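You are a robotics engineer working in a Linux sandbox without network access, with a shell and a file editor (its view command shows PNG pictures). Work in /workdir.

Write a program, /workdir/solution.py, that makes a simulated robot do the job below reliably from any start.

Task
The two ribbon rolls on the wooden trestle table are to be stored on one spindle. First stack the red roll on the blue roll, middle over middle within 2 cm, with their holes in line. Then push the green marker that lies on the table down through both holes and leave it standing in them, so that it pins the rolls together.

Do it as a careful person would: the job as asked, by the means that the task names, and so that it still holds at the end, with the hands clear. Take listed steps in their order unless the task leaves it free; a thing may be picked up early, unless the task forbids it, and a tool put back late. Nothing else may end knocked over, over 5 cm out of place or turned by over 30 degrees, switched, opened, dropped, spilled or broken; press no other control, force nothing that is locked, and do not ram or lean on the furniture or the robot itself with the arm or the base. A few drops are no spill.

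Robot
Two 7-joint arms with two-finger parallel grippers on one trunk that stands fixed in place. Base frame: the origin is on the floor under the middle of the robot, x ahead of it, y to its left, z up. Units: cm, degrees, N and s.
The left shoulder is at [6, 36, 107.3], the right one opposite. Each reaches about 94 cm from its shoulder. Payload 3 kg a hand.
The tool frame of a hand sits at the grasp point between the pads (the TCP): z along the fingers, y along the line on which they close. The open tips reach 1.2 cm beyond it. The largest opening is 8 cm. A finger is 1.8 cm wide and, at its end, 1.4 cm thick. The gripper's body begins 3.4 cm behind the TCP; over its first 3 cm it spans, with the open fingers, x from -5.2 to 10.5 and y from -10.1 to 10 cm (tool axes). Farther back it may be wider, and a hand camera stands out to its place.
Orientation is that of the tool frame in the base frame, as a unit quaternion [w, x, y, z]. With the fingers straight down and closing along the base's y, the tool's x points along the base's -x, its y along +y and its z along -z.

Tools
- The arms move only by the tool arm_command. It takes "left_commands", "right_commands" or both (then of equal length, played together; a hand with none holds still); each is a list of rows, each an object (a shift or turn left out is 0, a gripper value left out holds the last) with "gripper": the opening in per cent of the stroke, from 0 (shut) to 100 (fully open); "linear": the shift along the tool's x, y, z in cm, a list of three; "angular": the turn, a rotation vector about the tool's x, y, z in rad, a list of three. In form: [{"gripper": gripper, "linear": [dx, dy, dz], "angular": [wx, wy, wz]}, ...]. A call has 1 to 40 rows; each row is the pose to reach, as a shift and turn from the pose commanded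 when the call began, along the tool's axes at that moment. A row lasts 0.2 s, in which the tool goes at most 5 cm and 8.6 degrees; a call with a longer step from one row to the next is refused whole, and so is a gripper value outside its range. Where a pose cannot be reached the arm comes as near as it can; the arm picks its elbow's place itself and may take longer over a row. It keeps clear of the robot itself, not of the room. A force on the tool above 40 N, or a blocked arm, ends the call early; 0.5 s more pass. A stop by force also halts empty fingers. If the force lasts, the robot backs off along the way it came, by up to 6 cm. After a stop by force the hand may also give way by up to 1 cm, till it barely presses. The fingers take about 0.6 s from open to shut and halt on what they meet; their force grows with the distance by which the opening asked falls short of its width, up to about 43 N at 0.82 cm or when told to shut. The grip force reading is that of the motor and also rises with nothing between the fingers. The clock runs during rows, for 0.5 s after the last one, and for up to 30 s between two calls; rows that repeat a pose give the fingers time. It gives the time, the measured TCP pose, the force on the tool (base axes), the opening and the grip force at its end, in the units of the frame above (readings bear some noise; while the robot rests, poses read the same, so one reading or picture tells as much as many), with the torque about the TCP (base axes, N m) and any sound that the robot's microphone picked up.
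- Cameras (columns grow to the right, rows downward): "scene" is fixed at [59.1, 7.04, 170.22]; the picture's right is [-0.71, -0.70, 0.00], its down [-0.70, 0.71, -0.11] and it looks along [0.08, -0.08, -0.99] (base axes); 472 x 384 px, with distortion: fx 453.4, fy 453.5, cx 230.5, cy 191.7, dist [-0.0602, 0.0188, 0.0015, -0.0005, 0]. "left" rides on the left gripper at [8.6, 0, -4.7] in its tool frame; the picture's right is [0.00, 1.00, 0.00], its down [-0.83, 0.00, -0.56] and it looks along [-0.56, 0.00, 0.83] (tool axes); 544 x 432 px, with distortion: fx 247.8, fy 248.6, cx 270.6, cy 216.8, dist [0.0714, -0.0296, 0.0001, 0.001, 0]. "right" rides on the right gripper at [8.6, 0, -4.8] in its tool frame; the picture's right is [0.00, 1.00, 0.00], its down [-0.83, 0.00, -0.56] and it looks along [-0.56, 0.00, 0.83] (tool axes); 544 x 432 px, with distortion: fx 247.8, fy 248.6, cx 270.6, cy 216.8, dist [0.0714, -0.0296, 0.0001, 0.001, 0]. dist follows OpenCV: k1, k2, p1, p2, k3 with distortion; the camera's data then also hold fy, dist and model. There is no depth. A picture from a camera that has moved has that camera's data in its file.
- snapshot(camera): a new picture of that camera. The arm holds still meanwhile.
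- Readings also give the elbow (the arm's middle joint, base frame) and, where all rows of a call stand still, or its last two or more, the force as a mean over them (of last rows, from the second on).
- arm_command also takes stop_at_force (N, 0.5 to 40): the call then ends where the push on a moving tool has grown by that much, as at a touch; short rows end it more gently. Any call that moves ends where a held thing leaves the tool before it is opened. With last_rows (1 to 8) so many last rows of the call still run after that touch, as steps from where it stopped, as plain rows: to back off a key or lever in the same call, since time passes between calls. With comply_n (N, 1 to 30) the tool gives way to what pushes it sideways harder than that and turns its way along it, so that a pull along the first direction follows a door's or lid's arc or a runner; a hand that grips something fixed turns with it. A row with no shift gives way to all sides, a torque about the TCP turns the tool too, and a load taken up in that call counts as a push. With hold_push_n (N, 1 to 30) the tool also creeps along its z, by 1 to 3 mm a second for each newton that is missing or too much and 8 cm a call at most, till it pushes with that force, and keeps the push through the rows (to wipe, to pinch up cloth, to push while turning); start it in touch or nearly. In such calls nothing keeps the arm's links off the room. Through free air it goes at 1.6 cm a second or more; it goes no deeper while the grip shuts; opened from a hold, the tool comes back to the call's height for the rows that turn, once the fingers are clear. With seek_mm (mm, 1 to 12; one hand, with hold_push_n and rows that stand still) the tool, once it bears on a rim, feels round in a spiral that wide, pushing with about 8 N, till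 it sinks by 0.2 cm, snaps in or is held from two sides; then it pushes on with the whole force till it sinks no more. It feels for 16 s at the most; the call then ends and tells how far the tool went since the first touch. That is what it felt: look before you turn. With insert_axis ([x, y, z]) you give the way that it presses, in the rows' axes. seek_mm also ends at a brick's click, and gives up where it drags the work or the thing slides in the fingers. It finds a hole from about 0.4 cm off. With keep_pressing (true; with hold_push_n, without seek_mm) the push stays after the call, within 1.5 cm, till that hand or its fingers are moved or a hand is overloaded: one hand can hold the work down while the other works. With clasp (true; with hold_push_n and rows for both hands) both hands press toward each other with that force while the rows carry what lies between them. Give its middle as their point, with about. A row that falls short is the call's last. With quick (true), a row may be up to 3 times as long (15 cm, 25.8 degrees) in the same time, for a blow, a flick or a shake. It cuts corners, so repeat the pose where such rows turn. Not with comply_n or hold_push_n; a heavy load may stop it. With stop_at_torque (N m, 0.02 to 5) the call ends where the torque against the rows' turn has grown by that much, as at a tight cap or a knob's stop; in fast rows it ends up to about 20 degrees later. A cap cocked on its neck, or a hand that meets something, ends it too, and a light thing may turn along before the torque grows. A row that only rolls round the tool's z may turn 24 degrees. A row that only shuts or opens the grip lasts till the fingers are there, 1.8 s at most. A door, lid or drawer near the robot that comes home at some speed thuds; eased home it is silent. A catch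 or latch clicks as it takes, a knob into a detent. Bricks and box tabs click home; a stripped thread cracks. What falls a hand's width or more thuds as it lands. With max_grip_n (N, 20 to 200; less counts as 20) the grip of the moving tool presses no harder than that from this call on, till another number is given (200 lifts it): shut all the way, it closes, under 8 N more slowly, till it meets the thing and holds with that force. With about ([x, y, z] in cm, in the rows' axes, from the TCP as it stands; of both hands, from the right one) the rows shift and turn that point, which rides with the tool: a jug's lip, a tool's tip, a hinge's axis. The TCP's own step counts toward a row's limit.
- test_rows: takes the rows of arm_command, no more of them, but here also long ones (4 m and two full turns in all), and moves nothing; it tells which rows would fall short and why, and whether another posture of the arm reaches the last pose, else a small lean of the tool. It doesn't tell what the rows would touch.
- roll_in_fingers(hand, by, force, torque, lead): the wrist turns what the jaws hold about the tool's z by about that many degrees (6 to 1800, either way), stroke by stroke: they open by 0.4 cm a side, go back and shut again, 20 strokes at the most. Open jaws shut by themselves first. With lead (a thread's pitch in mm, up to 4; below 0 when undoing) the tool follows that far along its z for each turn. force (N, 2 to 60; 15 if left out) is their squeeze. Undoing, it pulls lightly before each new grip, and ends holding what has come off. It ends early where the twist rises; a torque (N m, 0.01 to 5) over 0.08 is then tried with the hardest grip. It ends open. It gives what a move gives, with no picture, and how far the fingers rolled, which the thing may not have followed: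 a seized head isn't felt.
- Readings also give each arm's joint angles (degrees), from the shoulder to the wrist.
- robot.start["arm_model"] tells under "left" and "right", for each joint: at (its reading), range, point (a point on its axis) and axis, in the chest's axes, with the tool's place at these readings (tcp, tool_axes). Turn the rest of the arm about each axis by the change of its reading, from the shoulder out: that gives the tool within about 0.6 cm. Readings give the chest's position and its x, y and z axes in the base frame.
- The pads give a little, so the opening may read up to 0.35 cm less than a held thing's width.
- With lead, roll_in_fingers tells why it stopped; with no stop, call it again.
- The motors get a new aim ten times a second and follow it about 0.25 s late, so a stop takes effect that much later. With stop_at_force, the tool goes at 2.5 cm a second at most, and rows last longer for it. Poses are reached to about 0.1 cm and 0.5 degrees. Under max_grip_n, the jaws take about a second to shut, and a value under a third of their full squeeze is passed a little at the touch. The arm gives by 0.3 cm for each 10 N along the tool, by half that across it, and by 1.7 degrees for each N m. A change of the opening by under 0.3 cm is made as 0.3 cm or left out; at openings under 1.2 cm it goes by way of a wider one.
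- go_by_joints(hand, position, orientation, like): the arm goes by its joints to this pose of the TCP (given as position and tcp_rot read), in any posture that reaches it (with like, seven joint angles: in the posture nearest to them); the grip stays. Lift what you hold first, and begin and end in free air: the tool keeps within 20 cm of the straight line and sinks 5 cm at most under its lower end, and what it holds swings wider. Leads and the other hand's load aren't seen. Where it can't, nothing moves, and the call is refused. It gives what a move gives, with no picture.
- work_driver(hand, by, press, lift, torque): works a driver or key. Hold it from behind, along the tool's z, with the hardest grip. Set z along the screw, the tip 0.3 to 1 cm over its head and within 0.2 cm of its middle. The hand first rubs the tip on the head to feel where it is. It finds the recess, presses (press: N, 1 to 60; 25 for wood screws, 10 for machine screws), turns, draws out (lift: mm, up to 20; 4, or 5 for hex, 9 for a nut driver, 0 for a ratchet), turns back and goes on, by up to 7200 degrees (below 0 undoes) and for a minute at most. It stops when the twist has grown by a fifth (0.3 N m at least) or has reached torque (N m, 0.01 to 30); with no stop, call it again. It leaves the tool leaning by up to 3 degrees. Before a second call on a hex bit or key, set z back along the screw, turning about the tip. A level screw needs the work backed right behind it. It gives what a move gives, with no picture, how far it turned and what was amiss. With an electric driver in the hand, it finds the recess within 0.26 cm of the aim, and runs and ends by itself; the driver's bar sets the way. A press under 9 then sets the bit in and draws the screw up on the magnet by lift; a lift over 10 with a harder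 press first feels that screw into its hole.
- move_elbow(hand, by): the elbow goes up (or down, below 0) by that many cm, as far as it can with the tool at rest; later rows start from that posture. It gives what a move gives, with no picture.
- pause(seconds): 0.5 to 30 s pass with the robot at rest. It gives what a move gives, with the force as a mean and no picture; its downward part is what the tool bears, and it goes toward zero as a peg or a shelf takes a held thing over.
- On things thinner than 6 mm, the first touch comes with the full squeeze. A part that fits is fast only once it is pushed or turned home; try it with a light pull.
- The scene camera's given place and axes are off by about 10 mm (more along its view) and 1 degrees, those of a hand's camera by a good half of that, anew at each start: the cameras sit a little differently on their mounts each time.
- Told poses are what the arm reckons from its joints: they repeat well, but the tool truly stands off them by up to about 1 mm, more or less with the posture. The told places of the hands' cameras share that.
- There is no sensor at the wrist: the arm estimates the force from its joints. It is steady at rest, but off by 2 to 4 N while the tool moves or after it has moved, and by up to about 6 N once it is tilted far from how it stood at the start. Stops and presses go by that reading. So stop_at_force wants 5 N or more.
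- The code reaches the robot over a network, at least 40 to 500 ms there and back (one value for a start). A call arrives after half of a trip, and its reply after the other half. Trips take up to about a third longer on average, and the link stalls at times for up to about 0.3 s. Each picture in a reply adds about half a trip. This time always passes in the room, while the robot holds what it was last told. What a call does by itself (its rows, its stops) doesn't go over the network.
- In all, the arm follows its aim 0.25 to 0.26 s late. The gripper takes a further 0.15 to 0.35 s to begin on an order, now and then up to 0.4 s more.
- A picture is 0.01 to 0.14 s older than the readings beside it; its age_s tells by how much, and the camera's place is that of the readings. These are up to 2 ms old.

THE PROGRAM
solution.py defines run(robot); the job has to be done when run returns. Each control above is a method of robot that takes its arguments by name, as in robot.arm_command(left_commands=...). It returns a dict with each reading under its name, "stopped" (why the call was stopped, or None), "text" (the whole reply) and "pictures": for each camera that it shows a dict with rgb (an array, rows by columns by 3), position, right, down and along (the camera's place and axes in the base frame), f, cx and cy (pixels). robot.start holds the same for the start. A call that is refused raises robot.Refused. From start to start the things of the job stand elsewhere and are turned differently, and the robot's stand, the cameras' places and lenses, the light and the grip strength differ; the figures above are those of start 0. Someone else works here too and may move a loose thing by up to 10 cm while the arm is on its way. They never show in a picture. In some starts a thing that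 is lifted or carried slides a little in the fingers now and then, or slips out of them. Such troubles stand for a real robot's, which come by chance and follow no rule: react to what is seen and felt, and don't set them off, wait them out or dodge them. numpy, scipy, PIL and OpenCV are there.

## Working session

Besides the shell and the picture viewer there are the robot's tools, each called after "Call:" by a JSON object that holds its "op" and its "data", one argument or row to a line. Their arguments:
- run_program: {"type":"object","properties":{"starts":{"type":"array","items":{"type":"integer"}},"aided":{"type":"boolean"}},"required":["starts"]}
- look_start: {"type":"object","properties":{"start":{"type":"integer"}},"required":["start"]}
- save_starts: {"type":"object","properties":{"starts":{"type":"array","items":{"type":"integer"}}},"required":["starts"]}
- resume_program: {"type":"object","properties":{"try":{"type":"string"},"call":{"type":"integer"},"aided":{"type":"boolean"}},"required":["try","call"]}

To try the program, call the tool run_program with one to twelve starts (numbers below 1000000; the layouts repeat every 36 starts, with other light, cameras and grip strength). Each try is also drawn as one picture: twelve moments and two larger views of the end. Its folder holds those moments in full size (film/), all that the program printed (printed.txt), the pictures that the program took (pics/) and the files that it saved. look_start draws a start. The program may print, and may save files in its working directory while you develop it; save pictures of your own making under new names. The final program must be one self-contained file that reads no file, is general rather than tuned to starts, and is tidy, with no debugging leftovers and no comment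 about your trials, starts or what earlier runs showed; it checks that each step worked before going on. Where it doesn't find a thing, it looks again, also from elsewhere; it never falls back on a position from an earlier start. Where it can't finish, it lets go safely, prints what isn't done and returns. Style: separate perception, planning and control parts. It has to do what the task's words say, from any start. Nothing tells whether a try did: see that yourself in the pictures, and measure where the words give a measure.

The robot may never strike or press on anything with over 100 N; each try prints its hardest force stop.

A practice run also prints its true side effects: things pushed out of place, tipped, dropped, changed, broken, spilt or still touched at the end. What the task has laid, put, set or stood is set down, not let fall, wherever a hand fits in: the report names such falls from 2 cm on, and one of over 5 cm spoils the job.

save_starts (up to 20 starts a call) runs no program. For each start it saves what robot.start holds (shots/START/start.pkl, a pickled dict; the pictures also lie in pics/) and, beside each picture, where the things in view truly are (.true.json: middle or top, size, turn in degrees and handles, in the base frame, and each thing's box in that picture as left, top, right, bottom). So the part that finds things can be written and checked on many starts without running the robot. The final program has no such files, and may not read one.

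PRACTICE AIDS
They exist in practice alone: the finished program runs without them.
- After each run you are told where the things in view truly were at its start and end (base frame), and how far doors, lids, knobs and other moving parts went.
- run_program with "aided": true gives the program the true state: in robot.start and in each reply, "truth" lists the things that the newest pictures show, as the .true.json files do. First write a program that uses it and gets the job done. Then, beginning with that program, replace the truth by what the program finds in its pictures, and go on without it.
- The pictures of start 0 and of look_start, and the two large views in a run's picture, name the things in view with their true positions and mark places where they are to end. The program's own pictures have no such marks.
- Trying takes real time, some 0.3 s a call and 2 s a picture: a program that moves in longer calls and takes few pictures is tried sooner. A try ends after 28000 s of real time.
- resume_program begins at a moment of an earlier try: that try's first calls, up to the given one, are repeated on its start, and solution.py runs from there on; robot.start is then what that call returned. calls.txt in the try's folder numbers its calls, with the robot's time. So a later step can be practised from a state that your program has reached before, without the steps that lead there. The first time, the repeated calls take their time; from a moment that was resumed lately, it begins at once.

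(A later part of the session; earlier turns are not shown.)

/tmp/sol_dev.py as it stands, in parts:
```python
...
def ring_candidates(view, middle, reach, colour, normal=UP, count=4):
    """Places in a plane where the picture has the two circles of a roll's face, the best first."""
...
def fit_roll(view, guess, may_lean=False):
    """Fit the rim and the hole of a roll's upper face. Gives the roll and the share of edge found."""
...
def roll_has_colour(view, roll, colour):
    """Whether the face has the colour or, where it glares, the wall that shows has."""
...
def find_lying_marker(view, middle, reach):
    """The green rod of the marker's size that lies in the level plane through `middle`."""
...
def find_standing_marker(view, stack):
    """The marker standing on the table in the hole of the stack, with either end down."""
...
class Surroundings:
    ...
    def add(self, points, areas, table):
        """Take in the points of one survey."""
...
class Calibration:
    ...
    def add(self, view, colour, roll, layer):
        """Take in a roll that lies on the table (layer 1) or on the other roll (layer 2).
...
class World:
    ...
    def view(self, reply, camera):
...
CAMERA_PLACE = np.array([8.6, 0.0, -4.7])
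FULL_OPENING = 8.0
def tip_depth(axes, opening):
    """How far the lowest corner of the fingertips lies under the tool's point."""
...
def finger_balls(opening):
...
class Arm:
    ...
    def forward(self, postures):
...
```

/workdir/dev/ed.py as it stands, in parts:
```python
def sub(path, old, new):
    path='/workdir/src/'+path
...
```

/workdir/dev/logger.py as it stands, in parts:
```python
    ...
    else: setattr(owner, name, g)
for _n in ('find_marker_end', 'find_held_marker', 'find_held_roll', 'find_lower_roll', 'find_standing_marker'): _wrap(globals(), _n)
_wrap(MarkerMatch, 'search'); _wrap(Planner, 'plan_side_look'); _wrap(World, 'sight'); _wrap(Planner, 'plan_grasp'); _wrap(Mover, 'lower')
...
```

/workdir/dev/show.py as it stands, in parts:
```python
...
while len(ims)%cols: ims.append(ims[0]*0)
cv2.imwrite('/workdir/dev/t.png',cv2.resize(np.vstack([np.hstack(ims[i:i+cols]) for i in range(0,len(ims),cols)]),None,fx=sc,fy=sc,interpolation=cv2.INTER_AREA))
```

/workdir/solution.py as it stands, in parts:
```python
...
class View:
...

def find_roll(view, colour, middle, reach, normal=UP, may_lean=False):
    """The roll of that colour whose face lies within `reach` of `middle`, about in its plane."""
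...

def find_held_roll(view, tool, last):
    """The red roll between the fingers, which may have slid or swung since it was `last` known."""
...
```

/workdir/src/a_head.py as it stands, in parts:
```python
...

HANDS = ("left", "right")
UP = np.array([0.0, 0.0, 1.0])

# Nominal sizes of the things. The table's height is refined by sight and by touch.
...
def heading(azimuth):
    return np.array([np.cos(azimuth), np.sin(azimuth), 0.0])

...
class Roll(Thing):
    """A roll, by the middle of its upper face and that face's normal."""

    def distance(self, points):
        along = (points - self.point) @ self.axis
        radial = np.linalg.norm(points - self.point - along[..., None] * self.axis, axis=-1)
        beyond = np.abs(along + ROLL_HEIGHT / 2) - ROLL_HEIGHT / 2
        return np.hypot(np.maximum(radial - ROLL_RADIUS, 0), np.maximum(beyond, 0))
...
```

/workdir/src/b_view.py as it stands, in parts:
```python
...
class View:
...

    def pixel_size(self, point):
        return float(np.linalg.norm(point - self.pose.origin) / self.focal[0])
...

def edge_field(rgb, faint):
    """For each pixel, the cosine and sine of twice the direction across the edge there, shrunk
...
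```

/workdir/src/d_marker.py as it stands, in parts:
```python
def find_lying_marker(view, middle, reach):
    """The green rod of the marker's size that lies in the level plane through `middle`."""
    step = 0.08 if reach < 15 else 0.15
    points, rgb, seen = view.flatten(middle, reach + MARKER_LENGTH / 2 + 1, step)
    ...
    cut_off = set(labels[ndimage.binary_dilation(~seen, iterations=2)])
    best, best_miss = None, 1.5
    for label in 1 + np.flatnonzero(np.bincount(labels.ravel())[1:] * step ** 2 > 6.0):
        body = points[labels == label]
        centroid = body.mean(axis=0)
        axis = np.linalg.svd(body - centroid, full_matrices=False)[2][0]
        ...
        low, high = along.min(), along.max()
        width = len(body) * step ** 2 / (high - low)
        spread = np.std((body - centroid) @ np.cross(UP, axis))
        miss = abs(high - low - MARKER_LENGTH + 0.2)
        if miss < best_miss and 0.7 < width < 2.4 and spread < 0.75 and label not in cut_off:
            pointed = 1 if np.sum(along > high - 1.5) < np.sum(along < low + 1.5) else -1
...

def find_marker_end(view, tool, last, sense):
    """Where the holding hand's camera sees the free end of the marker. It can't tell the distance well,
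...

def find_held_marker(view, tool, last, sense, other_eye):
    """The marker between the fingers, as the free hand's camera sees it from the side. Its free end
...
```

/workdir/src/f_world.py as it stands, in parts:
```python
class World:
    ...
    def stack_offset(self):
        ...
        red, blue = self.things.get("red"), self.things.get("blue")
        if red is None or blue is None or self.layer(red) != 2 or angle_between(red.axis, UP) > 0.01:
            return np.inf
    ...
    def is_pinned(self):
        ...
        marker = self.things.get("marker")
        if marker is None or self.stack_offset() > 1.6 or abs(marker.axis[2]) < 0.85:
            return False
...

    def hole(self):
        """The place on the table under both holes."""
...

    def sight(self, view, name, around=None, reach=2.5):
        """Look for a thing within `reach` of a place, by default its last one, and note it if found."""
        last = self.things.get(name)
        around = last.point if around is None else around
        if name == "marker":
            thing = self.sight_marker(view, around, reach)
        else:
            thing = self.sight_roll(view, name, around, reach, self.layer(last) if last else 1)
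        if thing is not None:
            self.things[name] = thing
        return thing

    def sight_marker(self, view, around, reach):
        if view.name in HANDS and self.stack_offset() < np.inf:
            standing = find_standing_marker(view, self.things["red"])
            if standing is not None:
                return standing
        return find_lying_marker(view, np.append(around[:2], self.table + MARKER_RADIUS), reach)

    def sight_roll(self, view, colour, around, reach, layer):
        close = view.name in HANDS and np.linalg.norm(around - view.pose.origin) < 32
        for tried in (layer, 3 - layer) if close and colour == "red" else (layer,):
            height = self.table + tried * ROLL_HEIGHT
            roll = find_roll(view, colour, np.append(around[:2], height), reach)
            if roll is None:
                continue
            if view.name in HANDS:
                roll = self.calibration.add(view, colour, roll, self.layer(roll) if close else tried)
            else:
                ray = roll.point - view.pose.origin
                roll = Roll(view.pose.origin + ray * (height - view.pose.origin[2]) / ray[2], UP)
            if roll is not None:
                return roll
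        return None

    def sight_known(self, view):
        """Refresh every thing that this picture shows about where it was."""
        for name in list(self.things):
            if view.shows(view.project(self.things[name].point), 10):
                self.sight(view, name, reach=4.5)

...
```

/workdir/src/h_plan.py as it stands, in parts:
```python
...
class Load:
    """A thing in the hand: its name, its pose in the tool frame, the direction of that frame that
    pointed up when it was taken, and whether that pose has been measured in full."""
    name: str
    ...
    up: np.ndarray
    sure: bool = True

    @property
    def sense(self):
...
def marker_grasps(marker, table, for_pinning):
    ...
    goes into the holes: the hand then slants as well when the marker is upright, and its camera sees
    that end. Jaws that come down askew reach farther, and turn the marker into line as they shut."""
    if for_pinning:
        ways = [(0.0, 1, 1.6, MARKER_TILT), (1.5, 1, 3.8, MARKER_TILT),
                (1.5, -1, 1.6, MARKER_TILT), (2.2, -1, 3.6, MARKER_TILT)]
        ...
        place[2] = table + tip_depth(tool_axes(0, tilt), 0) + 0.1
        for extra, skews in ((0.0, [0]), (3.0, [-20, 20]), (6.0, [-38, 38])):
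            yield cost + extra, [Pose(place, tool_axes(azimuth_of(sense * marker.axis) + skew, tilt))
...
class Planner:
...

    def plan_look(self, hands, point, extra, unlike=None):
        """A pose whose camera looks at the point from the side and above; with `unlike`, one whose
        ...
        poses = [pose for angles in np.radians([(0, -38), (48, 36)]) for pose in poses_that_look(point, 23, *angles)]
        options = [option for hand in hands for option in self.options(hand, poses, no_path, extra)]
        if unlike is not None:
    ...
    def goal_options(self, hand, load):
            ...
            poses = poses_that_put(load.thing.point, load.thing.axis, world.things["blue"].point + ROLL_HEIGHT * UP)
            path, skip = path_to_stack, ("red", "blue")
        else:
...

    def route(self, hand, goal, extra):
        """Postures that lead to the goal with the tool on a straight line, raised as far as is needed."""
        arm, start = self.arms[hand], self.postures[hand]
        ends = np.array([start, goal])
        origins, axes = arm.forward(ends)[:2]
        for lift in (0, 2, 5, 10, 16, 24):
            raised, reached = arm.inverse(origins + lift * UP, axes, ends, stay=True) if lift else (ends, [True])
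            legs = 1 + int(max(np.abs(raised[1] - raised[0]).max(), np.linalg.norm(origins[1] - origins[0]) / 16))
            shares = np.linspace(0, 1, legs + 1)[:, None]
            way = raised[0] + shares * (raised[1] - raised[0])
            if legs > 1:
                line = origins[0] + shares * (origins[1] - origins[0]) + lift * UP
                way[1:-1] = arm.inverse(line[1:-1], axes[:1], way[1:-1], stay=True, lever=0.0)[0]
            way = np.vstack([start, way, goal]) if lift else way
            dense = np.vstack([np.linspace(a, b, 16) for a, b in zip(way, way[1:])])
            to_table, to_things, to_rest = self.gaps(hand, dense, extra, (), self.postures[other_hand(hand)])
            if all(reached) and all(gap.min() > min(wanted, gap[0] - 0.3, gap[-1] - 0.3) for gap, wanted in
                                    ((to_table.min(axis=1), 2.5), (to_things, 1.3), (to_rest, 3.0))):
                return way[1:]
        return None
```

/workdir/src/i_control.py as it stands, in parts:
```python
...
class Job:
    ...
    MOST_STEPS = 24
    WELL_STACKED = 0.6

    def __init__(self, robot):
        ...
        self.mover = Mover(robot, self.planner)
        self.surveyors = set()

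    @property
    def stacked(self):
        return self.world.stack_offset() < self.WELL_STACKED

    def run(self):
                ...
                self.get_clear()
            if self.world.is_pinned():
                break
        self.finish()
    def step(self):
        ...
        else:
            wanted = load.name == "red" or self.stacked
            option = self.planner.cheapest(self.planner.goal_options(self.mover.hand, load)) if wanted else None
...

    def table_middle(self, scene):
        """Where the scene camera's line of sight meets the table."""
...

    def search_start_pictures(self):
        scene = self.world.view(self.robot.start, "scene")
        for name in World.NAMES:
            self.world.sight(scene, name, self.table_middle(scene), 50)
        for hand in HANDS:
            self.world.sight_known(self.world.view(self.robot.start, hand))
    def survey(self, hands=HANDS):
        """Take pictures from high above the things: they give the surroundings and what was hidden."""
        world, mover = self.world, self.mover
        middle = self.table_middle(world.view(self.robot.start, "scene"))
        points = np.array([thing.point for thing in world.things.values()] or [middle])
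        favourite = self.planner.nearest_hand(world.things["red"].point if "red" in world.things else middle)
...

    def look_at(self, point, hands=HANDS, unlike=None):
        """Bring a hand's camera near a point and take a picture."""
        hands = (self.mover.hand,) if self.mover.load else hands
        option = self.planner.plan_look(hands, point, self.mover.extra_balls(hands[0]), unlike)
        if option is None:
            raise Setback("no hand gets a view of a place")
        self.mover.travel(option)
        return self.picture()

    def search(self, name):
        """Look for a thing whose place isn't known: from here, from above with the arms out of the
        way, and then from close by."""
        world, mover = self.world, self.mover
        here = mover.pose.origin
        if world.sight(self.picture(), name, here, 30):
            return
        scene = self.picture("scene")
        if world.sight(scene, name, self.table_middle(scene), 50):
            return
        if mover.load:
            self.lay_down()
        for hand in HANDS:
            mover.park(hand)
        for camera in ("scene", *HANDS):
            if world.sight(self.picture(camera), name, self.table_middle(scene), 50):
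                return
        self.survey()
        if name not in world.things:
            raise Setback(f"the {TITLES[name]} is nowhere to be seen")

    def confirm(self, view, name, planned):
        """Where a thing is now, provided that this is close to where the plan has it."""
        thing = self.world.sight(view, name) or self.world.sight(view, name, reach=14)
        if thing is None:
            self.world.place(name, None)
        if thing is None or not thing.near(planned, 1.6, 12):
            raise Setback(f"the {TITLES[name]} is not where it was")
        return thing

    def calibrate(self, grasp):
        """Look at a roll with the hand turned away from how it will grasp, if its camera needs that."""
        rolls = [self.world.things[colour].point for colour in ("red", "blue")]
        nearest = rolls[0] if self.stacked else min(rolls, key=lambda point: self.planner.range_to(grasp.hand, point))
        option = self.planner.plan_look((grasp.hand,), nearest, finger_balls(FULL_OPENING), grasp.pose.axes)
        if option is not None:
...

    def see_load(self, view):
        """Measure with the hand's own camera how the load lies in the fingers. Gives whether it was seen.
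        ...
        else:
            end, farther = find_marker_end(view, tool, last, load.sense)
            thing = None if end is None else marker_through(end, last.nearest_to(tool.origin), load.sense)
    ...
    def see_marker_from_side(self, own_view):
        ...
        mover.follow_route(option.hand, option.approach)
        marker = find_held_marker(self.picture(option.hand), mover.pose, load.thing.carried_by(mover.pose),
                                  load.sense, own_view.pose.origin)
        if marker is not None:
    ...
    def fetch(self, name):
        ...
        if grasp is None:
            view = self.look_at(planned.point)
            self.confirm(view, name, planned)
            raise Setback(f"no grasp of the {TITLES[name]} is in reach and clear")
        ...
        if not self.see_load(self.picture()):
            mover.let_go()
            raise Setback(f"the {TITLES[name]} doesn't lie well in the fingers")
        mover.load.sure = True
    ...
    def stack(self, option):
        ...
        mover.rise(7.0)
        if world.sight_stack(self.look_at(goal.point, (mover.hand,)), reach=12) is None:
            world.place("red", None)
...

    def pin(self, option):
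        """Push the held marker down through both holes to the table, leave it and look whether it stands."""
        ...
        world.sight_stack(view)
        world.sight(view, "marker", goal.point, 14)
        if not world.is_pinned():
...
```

```bash
cd /workdir/dev; cp -r ../src /workdir/dev/src_bak_008; cat > /tmp/e2.py <<'E'
import sys; sys.path.insert(0,'/workdir/dev')
from ed import *
# ---- patches
sub('b_view.py','def edge_field(rgb, faint):','''def find_patches(view, colour, middle, reach):
    """The larger patches of a colour that lie wholly in the picture, laid onto a level square round
    `middle`. Gives the points and the area of each."""
    step = 0.08 if reach < 23 else 0.15
    points, rgb, seen = view.flatten(middle, reach, step)
    coloured = (tint(cv2.GaussianBlur(rgb, (0, 0), 0.8), colour) > 0.0) & seen
    labels, _ = ndimage.label(ndimage.binary_closing(ndimage.binary_opening(coloured), iterations=int(0.25 / step)))
    areas = np.bincount(labels.ravel()) * step ** 2
    areas[0] = areas[labels[ndimage.binary_dilation(~seen, iterations=2)]] = 0
    return [(points[labels == label], areas[label]) for label in np.flatnonzero(areas > 6.0)]


def edge_field(rgb, faint):''')
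between('d_marker.py','    step = 0.08 if reach < 15 else 0.15','        centroid = body.mean','''    best, best_miss = None, 1.5
    for body, area in find_patches(view, "green", middle, reach + MARKER_LENGTH / 2 + 1):
''')
sub('d_marker.py','''        width = len(body) * step ** 2 / (high - low)
''','')
sub('d_marker.py','0.7 < width < 2.4 and spread < 0.75 and label not in cut_off:','0.7 < area / (high - low) < 2.4 and spread < 0.75:')
# ---- own camera
between('d_marker.py','def find_marker_end(','def find_held_marker(','''def find_held_marker(view, tool, last, sense):
    """The marker between the fingers, as that hand's camera sees it. This gives only the direction in
    which the free end lies. Its weight can draw the marker out of the fingers or swing it away from
    the camera, so a marker that seems shorter than it `last` was is taken to have swung."""
    eye, pinch, jaw = view.pose.origin, last.nearest_to(tool.origin), tool.axes[:, 1]
    reach = np.linalg.norm(last.end(sense) - pinch)

    def on_axis(slide, aside):
        return last.end(sense) + slide * sense * last.axis + aside * jaw

    def build(slide, aside, farther):
        end = on_axis(slide, aside)
        return marker_through(end + farther * unit(end - eye), pinch, sense)

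    def outline(values):
        stations = sense * (MARKER_LENGTH / 2 - np.linspace(0.15, 4.0, 32))
        return [part[0] for part in marker_outline(build(*values[:, None, None]), eye, stations)]

    ticks = np.arange(3.5, MARKER_LENGTH, 0.12) - reach, np.linspace(-0.32, 0.32, 9), np.linspace(-3, 4, 8)
    _, values, score = MarkerMatch(view, sense, np.linspace(0.15, 3.0, 14)).search(build, ticks, [0.01, 0, 0.02])
    if score < 0.35:
        return None
    slide, aside, _ = fit_outline(view, outline, values, np.array([1, 1, 2]), (4, 3, 2, 1.5))[0]
    swung = np.linspace(0, 6, 61)[:, None]
    reaches = np.linalg.norm(build(slide, aside, swung).end(sense) - pinch, axis=1)
    return build(slide, aside, swung[np.argmin(np.abs(reaches + 0.15 - reach))] if slide < -0.3 else 0.0)


''')
sub('d_marker.py','def find_held_marker(view, tool, last, sense, other_eye):','def find_marker_from_side(view, tool, last, sense, other_eye):')
s=open('/workdir/src/d_marker.py').read()
s+='''def find_leaning_marker(view, roll, table):
    """The marker with one end on the table and its body resting on the rim of a roll."""
    rise = roll.point[2] - table - MARKER_RADIUS
    ticks = np.radians(np.arange(0, 360, 8)), np.radians(np.arange(-60, 61, 5)), np.arange(4.0, 13.1)

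    def search(down):
        def build(around, askew, run):
            foot = roll.point - rise * UP + ROLL_RADIUS * heading(around) + run * heading(around + askew)
            slope = np.arctan2(rise, run) + np.arcsin(MARKER_RADIUS / np.hypot(rise, run))
            return marker_through(foot, foot - heading(around + askew) + np.tan(slope) * UP, down)

        return MarkerMatch(view, down, np.linspace(0.4, MARKER_LENGTH - 0.4, 14)).search(build, ticks)

    marker, _, score = max(search(1), search(-1), key=lambda found: found[2])
    return marker if score > 0.6 else None


'''
open('/workdir/src/d_marker.py','w').write(s)
sub('a_head.py','    return np.array([np.cos(azimuth), np.sin(azimuth), 0.0])','    return np.cos(azimuth) * np.array([1.0, 0.0, 0.0]) + np.sin(azimuth) * np.array([0.0, 1.0, 0.0])')
# ---- rolls
between('c_roll.py','def find_roll(view','def find_held_roll','''def best_roll(view, colour, guesses, least, may_lean=False):
    """Of the rolls fitted from the guesses, the one of that colour with the most edge, if that is enough."""
    best, best_support = None, least
    for guess in guesses:
        roll, support = fit_roll(view, guess, may_lean)
        if support > best_support and roll_has_colour(view, roll, colour):
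            best, best_support = roll, support
            if support > 0.85:
                break
    return best


def find_roll(view, colour, middle, reach):
    """The level roll of that colour whose face lies within `reach` of `middle`, about at its height."""
    return best_roll(view, colour, [Roll(place, UP) for place in ring_candidates(view, middle, reach, colour)], 0.6)


def find_leaning_roll(view, colour, middle, reach):
    """Likewise a roll that leans on something."""
    places = [points.mean(axis=0) for points, area in find_patches(view, colour, middle, reach + 7) if area > 15]
    normals = [turn(lean * heading(azimuth)) @ UP for lean in np.radians([17, 33])
               for azimuth in np.radians(np.arange(0, 360, 30))]
    guesses = (Roll(found, normal) for place, normal in product(places[:2], normals)
               for found in ring_candidates(view, place, 2.5, colour, normal, count=1))
    return best_roll(view, colour, guesses, 0.7, may_lean=True)


''')
# ---- route
between('h_plan.py','    def route(self, hand, goal, extra):',None,'''    def route(self, hand, goal, extra):
        """Postures that lead to the goal with the tool on a straight line, raised as far as is needed.
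        The way keeps ample distance from everything or, failing that, a small one."""
        ways = list(self.straight_ways(hand, goal))
        for distances, way in product(((2.5, 1.5, 3.0), (1.0, 0.7, 1.0)), ways):
            dense = np.vstack([np.linspace(a, b, 16) for a, b in zip(way, way[1:])])
            to_table, to_things, to_rest = self.gaps(hand, dense, extra, (), self.postures[other_hand(hand)])
            if all(gap.min() > min(wanted, gap[0] - 0.3, gap[-1] - 0.3)
                   for gap, wanted in zip((to_table.min(axis=1), to_things, to_rest), distances)):
                return way[1:]
        return None

    def straight_ways(self, hand, goal):
        """Rows of postures from the present one to the goal, with the tool ever higher in between."""
        arm, start = self.arms[hand], self.postures[hand]
        ends = np.array([start, goal])
        origins, axes = arm.forward(ends)[:2]
        for lift in (0, 2, 5, 10, 16, 24):
            raised, reached = arm.inverse(origins + lift * UP, axes, ends, stay=True) if lift else (ends, [True])
            legs = 1 + int(max(np.abs(raised[1] - raised[0]).max(), np.linalg.norm(origins[1] - origins[0]) / 16))
            shares = np.linspace(0, 1, legs + 1)[:, None]
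            way = raised[0] + shares * (raised[1] - raised[0])
            if legs > 1:
                line = origins[0] + shares * (origins[1] - origins[0]) + lift * UP
                way[1:-1] = arm.inverse(line[1:-1], axes[:1], way[1:-1], stay=True, lever=0.0)[0]
            if all(reached):
                yield np.vstack([start, way, goal]) if lift else way


''')
between('h_plan.py','    if for_pinning:\n','        for extra, skews in','''    if abs(marker.axis[2]) > 0.05:
        ways = [] if for_pinning else [(0.0, np.sign(marker.axis[2]), 5.6, MARKER_TILT)]
    elif for_pinning:
        ways = [(0.0, 1, 1.6, MARKER_TILT), (1.5, 1, 3.8, MARKER_TILT),
                (1.5, -1, 1.6, MARKER_TILT), (2.2, -1, 3.6, MARKER_TILT)]
    else:
        ways = [(0.3 * abs(back) + 0.5 * (tilt != MARKER_TILT), sense, back, tilt) for sense in (1, -1)
                for back in (0.0, 3.8, -3.8, 5.6, -5.6) for tilt in (MARKER_TILT, 0.0)]
    for cost, sense, back, tilt in ways:
        place = marker.point - sense * back * marker.axis
        place[2] = table + tip_depth(tool_axes(0, tilt), 0) + 0.1
''')
sub('h_plan.py','''and turn the marker into line as they shut."""''','''and turn the marker into line as they shut.
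    A marker that leans on something is taken at its foot."""''')
E
python3 /tmp/e2.py; tail -c 200 ../src/h_plan.py | cat -A | tail -4; head -3 ../src/i_control.py
```

```text
            if all(reached):$
                yield np.vstack([start, way, goal]) if lift else way$
$
$
# ======================================================================================
# Control
# ======================================================================================
```

```bash
cd /workdir/dev; cat > /tmp/e3.py <<'E'
import sys; sys.path.insert(0,'/workdir/dev')
from ed import *
sub('h_plan.py','np.sign(marker.axis[2]), 5.6, MARKER_TILT','np.sign(marker.axis[2]), 4.6, MARKER_TILT')
sub('h_plan.py','(0.0, 3.8, -3.8, 5.6, -5.6)','(0.0, 3.8, -3.8, 5.2)')
sub('a_head.py','''    """A roll, by the middle of its upper face and that face's normal."""
''','''    """A roll, by the middle of its upper face and that face's normal."""

    @property
    def leans(self):
        return angle_between(self.axis, UP) > np.radians(9)
''')
sub('f_world.py','or angle_between(red.axis, UP) > 0.01:','or red.leans:')
between('f_world.py','        if marker is None or self.stack_offset() > 1.6','    def hole','''        return (marker is not None and self.stack_offset() < 1.6 and abs(marker.axis[2]) > 0.9
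                and marker.distance(self.things["red"].point) < HOLE_RADIUS)

''')
between('f_world.py','    def sight(self','    def sight_known','''    def sight(self, view, name, around=None, reach=2.5):
        """Look for a thing within `reach` of a place, by default its last one, and note it if found."""
        foot = np.append((self.things[name].point if around is None else around)[:2], self.table)
        if name == "marker":
            thing = self.sight_marker(view, foot, reach)
        else:
            thing = self.sight_leaning_roll(view, name, foot, reach) or self.sight_level_roll(view, name, foot, reach)
        if thing is not None:
            self.things[name] = thing
        return thing

    def sight_marker(self, view, foot, reach):
        """The marker may stand in the stack, lie on the table or lean on a roll."""
        if self.stack_offset() < np.inf and view.name in HANDS:
            marker = find_standing_marker(view, self.things["red"])
            if marker is not None:
                return marker
        marker = find_lying_marker(view, foot + MARKER_RADIUS * UP, reach)
        if marker is not None:
            lines_of_sight = np.linspace(marker.balls()[1:-1, :3], view.pose.origin, 100)
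            if self.distance_to_things(lines_of_sight, ("marker",)).min() > 0:
                return marker
        rolls = [thing for thing in self.things.values() if isinstance(thing, Roll) and view.is_close_to(thing.point)]
        rolls.sort(key=lambda roll: -roll.point[2])
        return next(filter(None, (find_leaning_marker(view, roll, self.table) for roll in rolls)), None)

    def sight_leaning_roll(self, view, colour, foot, reach):
        """A roll that was lost may have come to lean on another thing."""
        if not view.is_close_to(foot) or colour in self.things and not self.things[colour].leans:
            return None
        roll = find_leaning_roll(view, colour, foot + 1.5 * ROLL_HEIGHT * UP, reach)
        if roll is None or self.distance_to_things(roll.balls()[:, :3], (colour,)).min() > ROLL_HEIGHT:
            return None
        return roll if roll.leans else None

    def sight_level_roll(self, view, colour, foot, reach):
        """Only a close view tells whether a roll lies on the table or on the other roll."""
        close = view.is_close_to(foot)
        layer = self.layer(self.things[colour]) if colour in self.things else 1
        for tried in (layer, 3 - layer) if close and colour == "red" else (layer,):
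            face = foot + tried * ROLL_HEIGHT * UP
            roll = find_roll(view, colour, face, reach)
            if roll is not None and view.name in HANDS:
                roll = self.calibration.add(view, colour, roll, self.layer(roll) if close else tried)
            elif roll is not None:
                ray = roll.point - view.pose.origin
                roll = Roll(view.pose.origin + ray * (face[2] - view.pose.origin[2]) / ray[2], UP)
            if roll is not None:
                return roll
        return None

''')
sub('b_view.py','''    def pixel_size(''','''    def is_close_to(self, point):
        return np.linalg.norm(point - self.pose.origin) < 34

    def pixel_size(''')
sub('h_plan.py','''    pointed up when it was taken, and whether that pose has been measured in full."""''','''    pointed up when it was taken, whether that pose has been measured in full, and how often it has
    missed its goal."""''')
sub('h_plan.py','    sure: bool = True\n','    sure: bool = True\n    misses: int = 0\n')
# ---- control
sub('i_control.py','''    WELL_STACKED = 0.6
''','''    MOST_VAIN_SEARCHES = 2
    WELL_STACKED = 0.6
    # How much farther from the camera than measured the marker's end is supposed to be, try by try.
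    END_GUESSES = (0.0, 0.8, -0.8, 1.6, -1.6)
''')
sub('i_control.py','''        self.surveyors = set()
''','''        self.surveyors = set()
        self.vain_searches = 0
        scene = self.world.view(robot.start, "scene").pose
        self.middle = scene.to_base(UP * (self.world.table - scene.origin[2]) / scene.axes[2, 2])
''')
sub('i_control.py','''            if self.world.is_pinned():
                break''','''            if self.world.is_pinned() or self.vain_searches >= self.MOST_VAIN_SEARCHES:
                break''')
sub('i_control.py','wanted = load.name == "red" or self.stacked','wanted = load.name == "red" or self.stacked and load.misses < len(self.END_GUESSES)')
between('i_control.py','    def table_middle','    def search_start_pictures','')
sub('i_control.py','''self.world.sight(scene, name, self.table_middle(scene), 50)
        for hand''','''self.world.sight(scene, name, self.middle, 50)
        for hand''')
sub('i_control.py','''        world, mover = self.world, self.mover
        middle = self.table_middle(world.view(self.robot.start, "scene"))
''','''        world, mover, middle = self.world, self.mover, self.middle
''')
between('i_control.py','    def search(self, name):','    def confirm','''    def search(self, name):
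        """Look for a thing whose place isn't known, ever more thoroughly."""
        if any(self.world.sight(view, name, around, reach) for view, around, reach in self.views_for_search()):
            return
        self.survey()
        if name not in self.world.things:
            self.vain_searches += 1
            raise Setback(f"the {TITLES[name]} is nowhere to be seen")

    def views_for_search(self):
        """Pictures, each with the place and the reach to search: from here, from above with the arms out
        of the way, and from two sides of the other things, which may hide or prop the lost one."""
        mover = self.mover
        if mover.hand:
            yield self.picture(), mover.pose.origin, 30
        yield self.picture("scene"), self.middle, 50
        if mover.load:
            self.lay_down()
        for hand in HANDS:
            mover.park(hand)
        for camera in ("scene", *HANDS):
            yield self.picture(camera), self.middle, 50
        for thing, _ in product(list(self.world.things.values()), range(2)):
            view = self.look_at(thing.point, unlike=mover.pose.axes if mover.hand else None)
            if view is not None:
                self.world.sight_known(view)
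                yield view, thing.point, 14

''')
between('i_control.py','    def look_at(','    def search(self','''    def look_at(self, point, hands=HANDS, unlike=None):
        """Bring the camera of an empty hand near a point and take a picture, if a hand gets there."""
        option = self.planner.plan_look(hands, point, unlike)
        if option is None:
            return None
        self.mover.travel(option)
        return self.picture()

''')
sub('h_plan.py','def plan_look(self, hands, point, extra, unlike=None):','def plan_look(self, hands, point, unlike=None):')
sub('h_plan.py','''        options = [option for hand in hands for option in self.options(hand, poses, no_path, extra)]''','''        options = [one for hand in hands for one in self.options(hand, poses, no_path, finger_balls(FULL_OPENING))]''')
between('i_control.py','        option = self.planner.plan_look((grasp.hand,)','    def see_load','''        view = self.look_at(nearest, (grasp.hand,), grasp.pose.axes)
        if view is not None:
            self.world.sight_known(view)

''')
sub('i_control.py','''            view = self.look_at(planned.point)
            self.confirm(view, name, planned)''','''            self.confirm(self.look_at(planned.point) or self.picture("scene"), name, planned)''')
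sub('i_control.py','world.sight_stack(self.look_at(goal.point, (mover.hand,)), reach=12)','world.sight_stack(self.look_at(goal.point, (mover.hand,)) or self.picture(), reach=12)')
between('i_control.py','            end, farther = find_marker_end','        if thing is not None:\n            load.thing','''            thing = find_held_marker(view, tool, last, load.sense)
            if thing is None or np.linalg.norm(thing.end(load.sense) - last.end(load.sense)) > 0.3:
                load.sure = False
''')
sub('i_control.py','''        marker = find_held_marker(self.picture(option.hand), mover.pose, load.thing.carried_by(mover.pose),
                                  load.sense, own_view.pose.origin)''','''        marker = find_marker_from_side(self.picture(option.hand), mover.pose, load.thing.carried_by(mover.pose),
                                       load.sense, own_view.pose.origin)''')
between('i_control.py','    def pin(self','        mover.let_go()\n        mover.glide(path_to_pin','''    def aim_at_holes(self, stack, planned):
        """Look at the stack and the held marker. Gives the tool pose at which the marker stands in the holes."""
        world, view = self.world, self.picture()
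        if world.sight_stack(view) is None:
            world.place("red", None)
        if not self.stacked or not world.things["red"].near(stack, 1.6, 12):
            raise Setback("the stack is not where it was")
        return self.aim(view, Marker(world.hole() + MARKER_LENGTH / 2 * UP, -self.mover.load.sense * UP), planned)

    def note_miss(self):
        """The marker has met the rim. Suppose that it has swung along the camera's line of sight."""
        load = self.mover.load
        load.sure, load.misses = False, load.misses + 1
        if load.misses < len(self.END_GUESSES):
            end = load.thing.end(load.sense)
            end = end + np.diff(self.END_GUESSES)[load.misses - 1] * unit(end - CAMERA_PLACE)
            load.thing = marker_through(end, load.thing.nearest_to(np.zeros(3)), load.sense)

    def pin(self, option):
        """Push the held marker down through both holes to the table, leave it and look whether it stands."""
        world, mover = self.world, self.mover
        stack, above = world.things["red"], (2 * ROLL_HEIGHT + 1.2) * UP
        mover.travel(option)
        mover.glide(self.aim_at_holes(stack, option.pose).shifted(above))
        pose = self.aim_at_holes(stack, option.pose)
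        if np.linalg.norm((pose.origin - mover.pose.origin)[:2]) > 0.15:
            mover.glide(pose.shifted(above))
        touch = mover.lower(pose, beyond=1.0, early=1.0)
        if touch is not None and touch > 1.4:
            mover.glide(pose.shifted(above))
            self.note_miss()
            raise Setback("the marker didn't go down through both holes")
''')
sub('i_control.py','world.sight(view, "marker", goal.point, 14)','world.sight(view, "marker", stack.point, 14)')
E
python3 /tmp/e3.py; sed -i "s/'find_marker_end', 'find_held_marker'/'find_marker_from_side', 'find_leaning_marker', 'find_leaning_roll', 'find_held_marker'/" logger.py; sh build.sh
cat > t_second.py <<'E'
"""does the picture just above the hole show the stack well enough?"""
from lib import *
for d in sorted(glob.glob('/workdir/runs/00[78]*')):
    run=os.path.basename(d)
    if not os.path.exists(d+'/snaps.pkl'): continue
    out=[]
    for s in snaps(run):
        if not(s['load'] and s['load'][0]=='marker') or 'marker' in s['things'] or np.linalg.norm(s['view'].pose.origin-s['pose'].origin)>15 or len(out)>3: continue
        red=Roll(*s['things']['red']); v=s['view']
        t=[t for t in s['truth'] if t['name']=='ribbon roll' and t['centre'][2]>79]
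        r=[fit_roll(v,Roll(p,UP)) for p in ring_candidates(v,red.point,2.5,'red')]
        r=max(r,key=lambda x:x[1]) if r else None
        out.append(f"{s['n']}: "+(f"{r[0].point-t[0]['centre']-[0,0,1.2]} {r[1]:.2f} {int(roll_has_colour(v,r[0],'red'))}" if r and t else 'none'))
    print(run[4:],*out)
E
python3 t_second.py
```

```text
start0 67: [-0.06  0.02 -0.04] 1.00 1 69: [-0.05  0.   -0.04] 1.00 1
start2 71: [-0.01 -0.07 -0.17] 1.00 1 73: [ 0.02 -0.09 -0.07] 1.00 1
start24 78: [-0.04 -0.02 -0.04] 0.75 1 81: [-0.   -0.1  -0.04] 0.38 1
start26 71: [ 0.07  0.03 -0.01] 1.00 1 73: [ 0.07 -0.    0.01] 0.90 1
start3 152: [-0.01  0.06 -0.08] 1.00 1 154: [-0.02  0.08 -0.03] 0.82 1
start32 66: [-0.08  0.01 -0.04] 1.00 1 68: [-0.08 -0.01 -0.09] 1.00 1
start5 68: [-0.03  0.02 -0.08] 1.00 1 70: [-0.01 -0.   -0.03] 0.80 0
start8 67: [-0.02 -0.01 -0.12] 1.00 1 72: [-0.04 -0.   -0.13] 0.88 1
start10 75: [ 0.01  0.03 -0.08] 1.00 1 77: [ 0.01 -0.02 -0.02] 1.00 1 82: [ 0.01 -0.01 -0.09] 1.00 1 84: [ 0.05  0.04 -0.05] 1.00 1
start11 63: [-0.   -0.07 -0.03] 0.95 1 65: [ 0.03 -0.02 -0.03] 1.00 1
start13 67: [ 0.01 -0.07 -0.02] 0.72 1 69: [ 0.03 -0.01  0.02] 0.40 1
start14 68: [ 0.04  0.   -0.03] 1.00 1 77: [ 0.05  0.02 -0.02] 1.00 1 79: [ 0.01  0.01 -0.02] 1.00 1
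start15 94: [ 0.22 -0.06 -0.06] 1.00 1 96: [ 0.11 -0.1  -0.06] 0.77 1
start16 69: [ 0.01  0.03 -0.09] 1.00 1 71: [ 0.03  0.04 -0.09] 1.00 1
start17 151: [-0.08  0.07 -0.01] 0.87 1 157: [-0.09 -0.06 -0.02] 0.68 1
start18 70: [-0.07 -0.06 -0.07] 1.00 1 72: [-0.04 -0.01  0.03] 0.82 1
start4 98: [-0.15 -0.03 -0.12] 1.00 1 100: [-0.15 -0.04 -0.07] 0.78 1
start6 125: [-0.04  0.08 -0.03] 0.80 1 132: [-0.05  0.04 -0.04] 0.63 1
start7 115: [-0.09 -0.1  -0.18] 1.00 1 117: [-0.06 -0.14 -0.08] 0.73 1
```

```bash
cd /workdir/dev; cat > /tmp/e4.py <<'E'
import sys; sys.path.insert(0,'/workdir/dev')
from ed import *
sub('i_control.py','''        if world.sight_stack(view) is None:
            world.place("red", None)
        if not self.stacked or not world.things["red"].near(stack''','''        if world.sight_stack(view) is None and view.shows(view.project(stack.point), border=40):
            world.place("red", None)
        if not self.stacked or not world.things["red"].near(stack''')
between('c_roll.py','def best_roll(','def find_leaning_roll','''def best_roll(view, colours, guesses, least, may_lean=False):
    """Of the rolls fitted from the guesses, the one with the most edge, if that is enough. It must have
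    one of the colours; None stands for a roll whose colour can't be told."""
    best, best_support = None, least
    for guess in guesses:
        roll, support = fit_roll(view, guess, may_lean)
        colour = next((colour for colour in ROLLS if roll_has_colour(view, roll, colour)), None)
        if support > best_support and colour in colours:
            best, best_support = roll, support
            if support > 0.85:
                break
    return best


def find_roll(view, colour, middle, reach):
    """The level roll of that colour whose face lies within `reach` of `middle`, about at its height.
    Where its place is known closely, glare may hide the colour."""
    guesses = [Roll(place, UP) for place in ring_candidates(view, middle, reach, colour)]
    return best_roll(view, {colour, None} if reach < ROLL_RADIUS else {colour}, guesses, 0.6)


''')
sub('c_roll.py','best_roll(view, colour, guesses, 0.7','best_roll(view, {colour}, guesses, 0.7')
sub('c_roll.py','"""Likewise a roll that leans on something."""','"""The roll of that colour within about `reach` of `middle`, whose face may be far from level."""')
sub('a_head.py','HANDS = ("left", "right")\n','HANDS = ("left", "right")\nROLLS = ("red", "blue")\n')
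sub('h_plan.py','path_to_stack, ("red", "blue")','path_to_stack, ROLLS')
sub('i_control.py','for colour in ("red", "blue")]','for colour in ROLLS]')
E
python3 /tmp/e4.py
cat > inject.py <<'E'


# ---- development only: put things down badly once, to practise the recovery
_rng = np.random.default_rng()
_once = set()
_stack0, _pin0 = Job.stack, Job.pin
def _bad_stack(self, option):
    if 'red' in _once: return _stack0(self, option)
    _once.add('red'); m = self.mover
    m.travel(option)
    pose = option.pose.shifted(_rng.uniform(3.8, 5.8) * heading(azimuth_of(-level_heading(option.pose)) + _rng.uniform(-1.5, 1.5)))
    m.glide(pose.shifted(1.5 * UP)); m.lower(pose.shifted(0.3 * UP)); m.let_go()
    raise Setback('DEV roll let go beside the middle')
def _bad_pin(self, option):
    if 'marker' in _once: return _pin0(self, option)
    _once.add('marker'); m, load, w = self.mover, self.mover.load, self.world
    up = unit(load.up - (load.up @ load.thing.axis) * load.thing.axis)
    poses = poses_that_put(load.thing.end(load.sense) + load.sense * load.thing.axis * _rng.uniform(-2.5, 1.5) + [0, _rng.uniform(-1, 1), 0], up, w.things['red'].point + 1.2 * UP)
    o = self.planner.cheapest(self.planner.options(m.hand, poses, path_to_lay, load.balls(), World.NAMES))
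    m.travel(o); m.glide(o.pose); m.let_go()
    raise Setback('DEV marker let go over the rim')
Job.stack, Job.pin = _bad_stack, _bad_pin
E
cat > build.sh <<'E'
cd /workdir; case "$1" in final) cat src/*.py;; inject) cat src/*.py dev/logger.py dev/inject.py;; *) cat src/*.py dev/logger.py;; esac > solution.py; python3 -m pyflakes solution.py 2>/dev/null; python3 -c "import ast;ast.parse(open('solution.py').read())"
E
sh build.sh inject
```

```text
(no output)
```

Call:
{"op": "run_program", "data": {
  "starts": [12,19,20,21],
  "aided": true
}}

```text
start 12: the program ran to its end; ended at 400 s after 216 calls; force stops 0; side effects: none; picture: runs/009_start12/film.png
truly, at the start (base frame, cm): ribbon roll middle [72.6, 29.1, 77.2], turned -96.0 degrees; ribbon roll middle [85.7, -7.7, 77.2], turned -6.0 degrees; marker middle [63.4, -2.2, 76.7], turned 47.0 degrees; tissue middle [73.4, 46.1, 82.8], its own corners [[67.1, 53.1, 82.8], [69.8, 37.4, 82.8], [79.7, 39.1, 82.8], [76.9, 54.8, 82.8]], 100% lying open; tissue box middle [73.4, 46.1, 79.4], turned -84.0 degrees; duct tape roll middle [87.2, 43.5, 88.8], turned 6.0 degrees; trestle table drawer middle [72.7, 10.1, 65.8], slid to 0.0 (shut 0.0, open 33.6); webcam middle [85.7, 53.1, 88.6], turned -54.0 degrees; cable box middle [86.8, 48.0, 81.6], turned -84.0 degrees; wooden box middle [86.8, 48.0, 81.7], turned -84.0 degrees
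truly, at the end (base frame, cm): ribbon roll middle [85.8, -7.7, 79.6], turned -109.0 degrees; ribbon roll middle [85.7, -7.7, 77.2], turned -6.0 degrees; marker middle [85.7, -7.9, 82.9], turned -76.0 degrees; tissue middle [73.4, 46.1, 82.8], its own corners [[67.1, 53.1, 82.8], [69.8, 37.4, 82.8], [79.7, 39.1, 82.8], [76.9, 54.8, 82.8]], 100% lying open; tissue box middle [73.4, 46.1, 79.4], turned -84.0 degrees
truly, parts that move: trestle table drawer slides from 0 (shut) to 336 (open) mm: 0 at the start, 0 to 0 on the way, 0 at the end; cassette radio rewind key slides from 0 (shut) to 4 (open) mm: -0 at the start, -0 to -0 on the way, -0 at the end; cassette radio play key slides from 0 (shut) to 4 (open) mm: -0 at the start, -0 to -0 on the way, -0 at the end; cassette radio cassette door turns from 0 (shut) to 48 (open) degrees: 0 at the start, 0 to 0 on the way, 0 at the end; cassette radio volume dial turns from 0 (shut) to 240 (open) degrees: 0 at the start, 0 to 0 on the way, 0 at the end; cassette radio tuning dial turns from 0 (shut) to 270 (open) degrees: 40 at the start, 40 to 40 on the way, 40 at the end; cassette radio eject key slides from 0 (shut) to 4 (open) mm: -0 at the start, -0 to -0 on the way, -0 at the end; cassette radio stop key slides from 0 (shut) to 4 (open) mm: -0 at the start, -0 to -0 on the way, -0 at the end
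Setback: DEV roll let go beside the middle.
Setback: there is no clear way to the next pose.
Setback: the marker is not where it was.
Setback: the marker slipped out of the fingers.
Done: the red roll lies on the blue one, and the marker stands in both holes.

start 19: the program ran to its end; ended at 436 s after 249 calls; force stops 0; side effects: marker n6 on the floor; picture: runs/009_start19/film.png
truly, at the start (base frame, cm): ribbon roll middle [90.5, 8.4, 77.2], turned -112.0 degrees; ribbon roll middle [66.3, -1.4, 77.2], turned -43.0 degrees; marker middle [82.3, -10.4, 76.7], turned 156.0 degrees; tissue middle [83.4, 41.7, 82.8], its own corners [[78.0, 49.5, 82.8], [78.8, 33.5, 82.8], [88.8, 34.0, 82.8], [88.0, 50.0, 82.8]], 100% lying open; tissue box middle [83.4, 41.7, 79.4], turned -91.0 degrees
truly, at the end (base frame, cm): ribbon roll middle [66.3, -1.4, 79.6], turned 46.0 degrees; ribbon roll middle [66.2, -1.4, 77.2], turned -43.0 degrees; marker middle [29.9, -2.1, 0.7], turned -36.0 degrees
truly, parts that move: cassette radio rewind key slides from 0 (shut) to 4 (open) mm: -0 at the start, -0 to -0 on the way, -0 at the end; cassette radio play key slides from 0 (shut) to 4 (open) mm: -0 at the start, -0 to -0 on the way, -0 at the end; cassette radio forward key slides from 0 (shut) to 4 (open) mm: -0 at the start, -0 to -0 on the way, -0 at the end; cassette radio stop key slides from 0 (shut) to 4 (open) mm: -0 at the start, -0 to -0 on the way, -0 at the end; trestle table drawer slides from 0 (shut) to 336 (open) mm: 0 at the start, 0 to 0 on the way, 0 at the end; cassette radio cassette door turns from 0 (shut) to 48 (open) degrees: 0 at the start, 0 to 0 on the way, 0 at the end; cassette radio tuning dial turns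 from 0 (shut) to 270 (open) degrees: 40 at the start, 40 to 40 on the way, 40 at the end; cassette radio eject key slides from 0 (shut) to 4 (open) mm: -0 at the start, -0 to -0 on the way, -0 at the end
Setback: DEV roll let go beside the middle.
Setback: DEV marker let go over the rim.
Setback: the marker is nowhere to be seen.
Setback: the marker is nowhere to be seen.
Not done: the rolls are stacked, but the marker doesn't stand in them.

start 20: the program ran to its end; ended at 195 s after 131 calls; force stops 0; side effects: none; picture: runs/009_start20/film.png
truly, at the start (base frame, cm): ribbon roll middle [59.2, 28.7, 77.2], turned 32.0 degrees; ribbon roll middle [64.2, 18.5, 77.2], turned -9.0 degrees; marker middle [59.9, -3.5, 76.7], turned 60.0 degrees; trestle table drawer middle [71.3, 10.7, 65.8], slid to 0.0 (shut 0.0, open 33.6); tissue middle [73.6, 46.7, 82.8], its own corners [[67.6, 54.0, 82.8], [69.7, 38.1, 82.8], [79.6, 39.4, 82.8], [77.6, 55.3, 82.8]], 100% lying open; tissue box middle [73.6, 46.7, 79.4], turned -87.0 degrees
truly, at the end (base frame, cm): ribbon roll middle [64.3, 18.4, 79.6], turned 6.0 degrees; ribbon roll middle [64.2, 18.6, 77.2], turned -9.0 degrees; marker middle [64.2, 18.8, 82.9], turned -32.0 degrees; tissue middle [73.6, 46.7, 82.8], its own corners [[67.6, 54.0, 82.8], [69.7, 38.1, 82.8], [79.6, 39.4, 82.8], [77.6, 55.3, 82.8]], 100% lying open; tissue box middle [73.6, 46.7, 79.4], turned -87.0 degrees
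truly, parts that move: trestle table drawer slides from 0 (shut) to 336 (open) mm: 0 at the start, 0 to 0 on the way, 0 at the end
Setback: DEV roll let go beside the middle.
Setback: the red roll is not where it was.
Setback: the red roll is not where it was.
Setback: DEV marker let go over the rim.
Done: the red roll lies on the blue one, and the marker stands in both holes.

start 21: the program ran to its end; ended at 396 s after 254 calls; force stops 0; side effects: marker n6 on the floor; picture: runs/009_start21/film.png
truly, at the start (base frame, cm): ribbon roll middle [61.2, 15.7, 77.2], turned -115.0 degrees; ribbon roll middle [59.2, -9.1, 77.2], turned 156.0 degrees; marker middle [82.6, -7.1, 76.7], turned -18.0 degrees; tissue middle [71.7, 44.1, 82.8], its own corners [[65.5, 51.1, 82.8], [68.1, 35.3, 82.8], [78.0, 37.0, 82.8], [75.4, 52.8, 82.8]], 100% lying open; tissue box middle [71.7, 44.1, 79.4], turned -85.0 degrees; duct tape roll middle [85.6, 41.4, 88.8], turned 5.0 degrees; webcam middle [84.1, 51.0, 88.6], turned -55.0 degrees; cable box middle [85.1, 45.8, 81.6], turned -85.0 degrees; wooden box middle [85.1, 45.8, 81.7], turned -85.0 degrees; trestle table drawer middle [70.7, 8.0, 65.8], slid to 0.0 (shut 0.0, open 33.6); ballpoint pen middle [96.3, 31.1, 83.4], turned 9.0 degrees; ballpoint pen middle [97.6, 34.1, 83.4], turned 6.0 degrees; marker middle [98.7, 32.3, 83.3], turned 9.0 degrees
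truly, at the end (base frame, cm): ribbon roll middle [59.3, -9.1, 79.6], turned 133.0 degrees; ribbon roll middle [59.1, -9.1, 77.2], turned 155.0 degrees; marker middle [30.3, 14.1, 0.7], turned 177.0 degrees; tissue middle [71.7, 44.1, 82.8], its own corners [[65.5, 51.1, 82.8], [68.1, 35.3, 82.8], [78.0, 37.0, 82.8], [75.4, 52.8, 82.8]], 100% lying open; tissue box middle [71.7, 44.1, 79.4], turned -85.0 degrees
truly, parts that move: trestle table drawer slides from 0 (shut) to 336 (open) mm: 0 at the start, 0 to 0 on the way, 0 at the end; cassette radio rewind key slides from 0 (shut) to 4 (open) mm: -0 at the start, -0 to -0 on the way, -0 at the end; cassette radio play key slides from 0 (shut) to 4 (open) mm: -0 at the start, -0 to -0 on the way, -0 at the end; cassette radio forward key slides from 0 (shut) to 4 (open) mm: -0 at the start, -0 to -0 on the way, -0 at the end; cassette radio stop key slides from 0 (shut) to 4 (open) mm: -0 at the start, -0 to -0 on the way, -0 at the end; cassette radio mode switch slides from 0 (shut) to 36 (open) mm: 0 at the start, 0 to 0 on the way, 0 at the end; cassette radio volume dial turns from 0 (shut) to 240 (open) degrees: 0 at the start, 0 to 0 on the way, 0 at the end; cassette radio tuning dial turns from 0 (shut) to 270 (open) degrees: 40 at the start, 40 to 40 on the way, 40 at the end
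Setback: DEV roll let go beside the middle.
Setback: DEV marker let go over the rim.
Setback: the marker is nowhere to be seen.
Setback: the marker is nowhere to be seen.
Not done: the rolls are stacked, but the marker doesn't stand in them.
```

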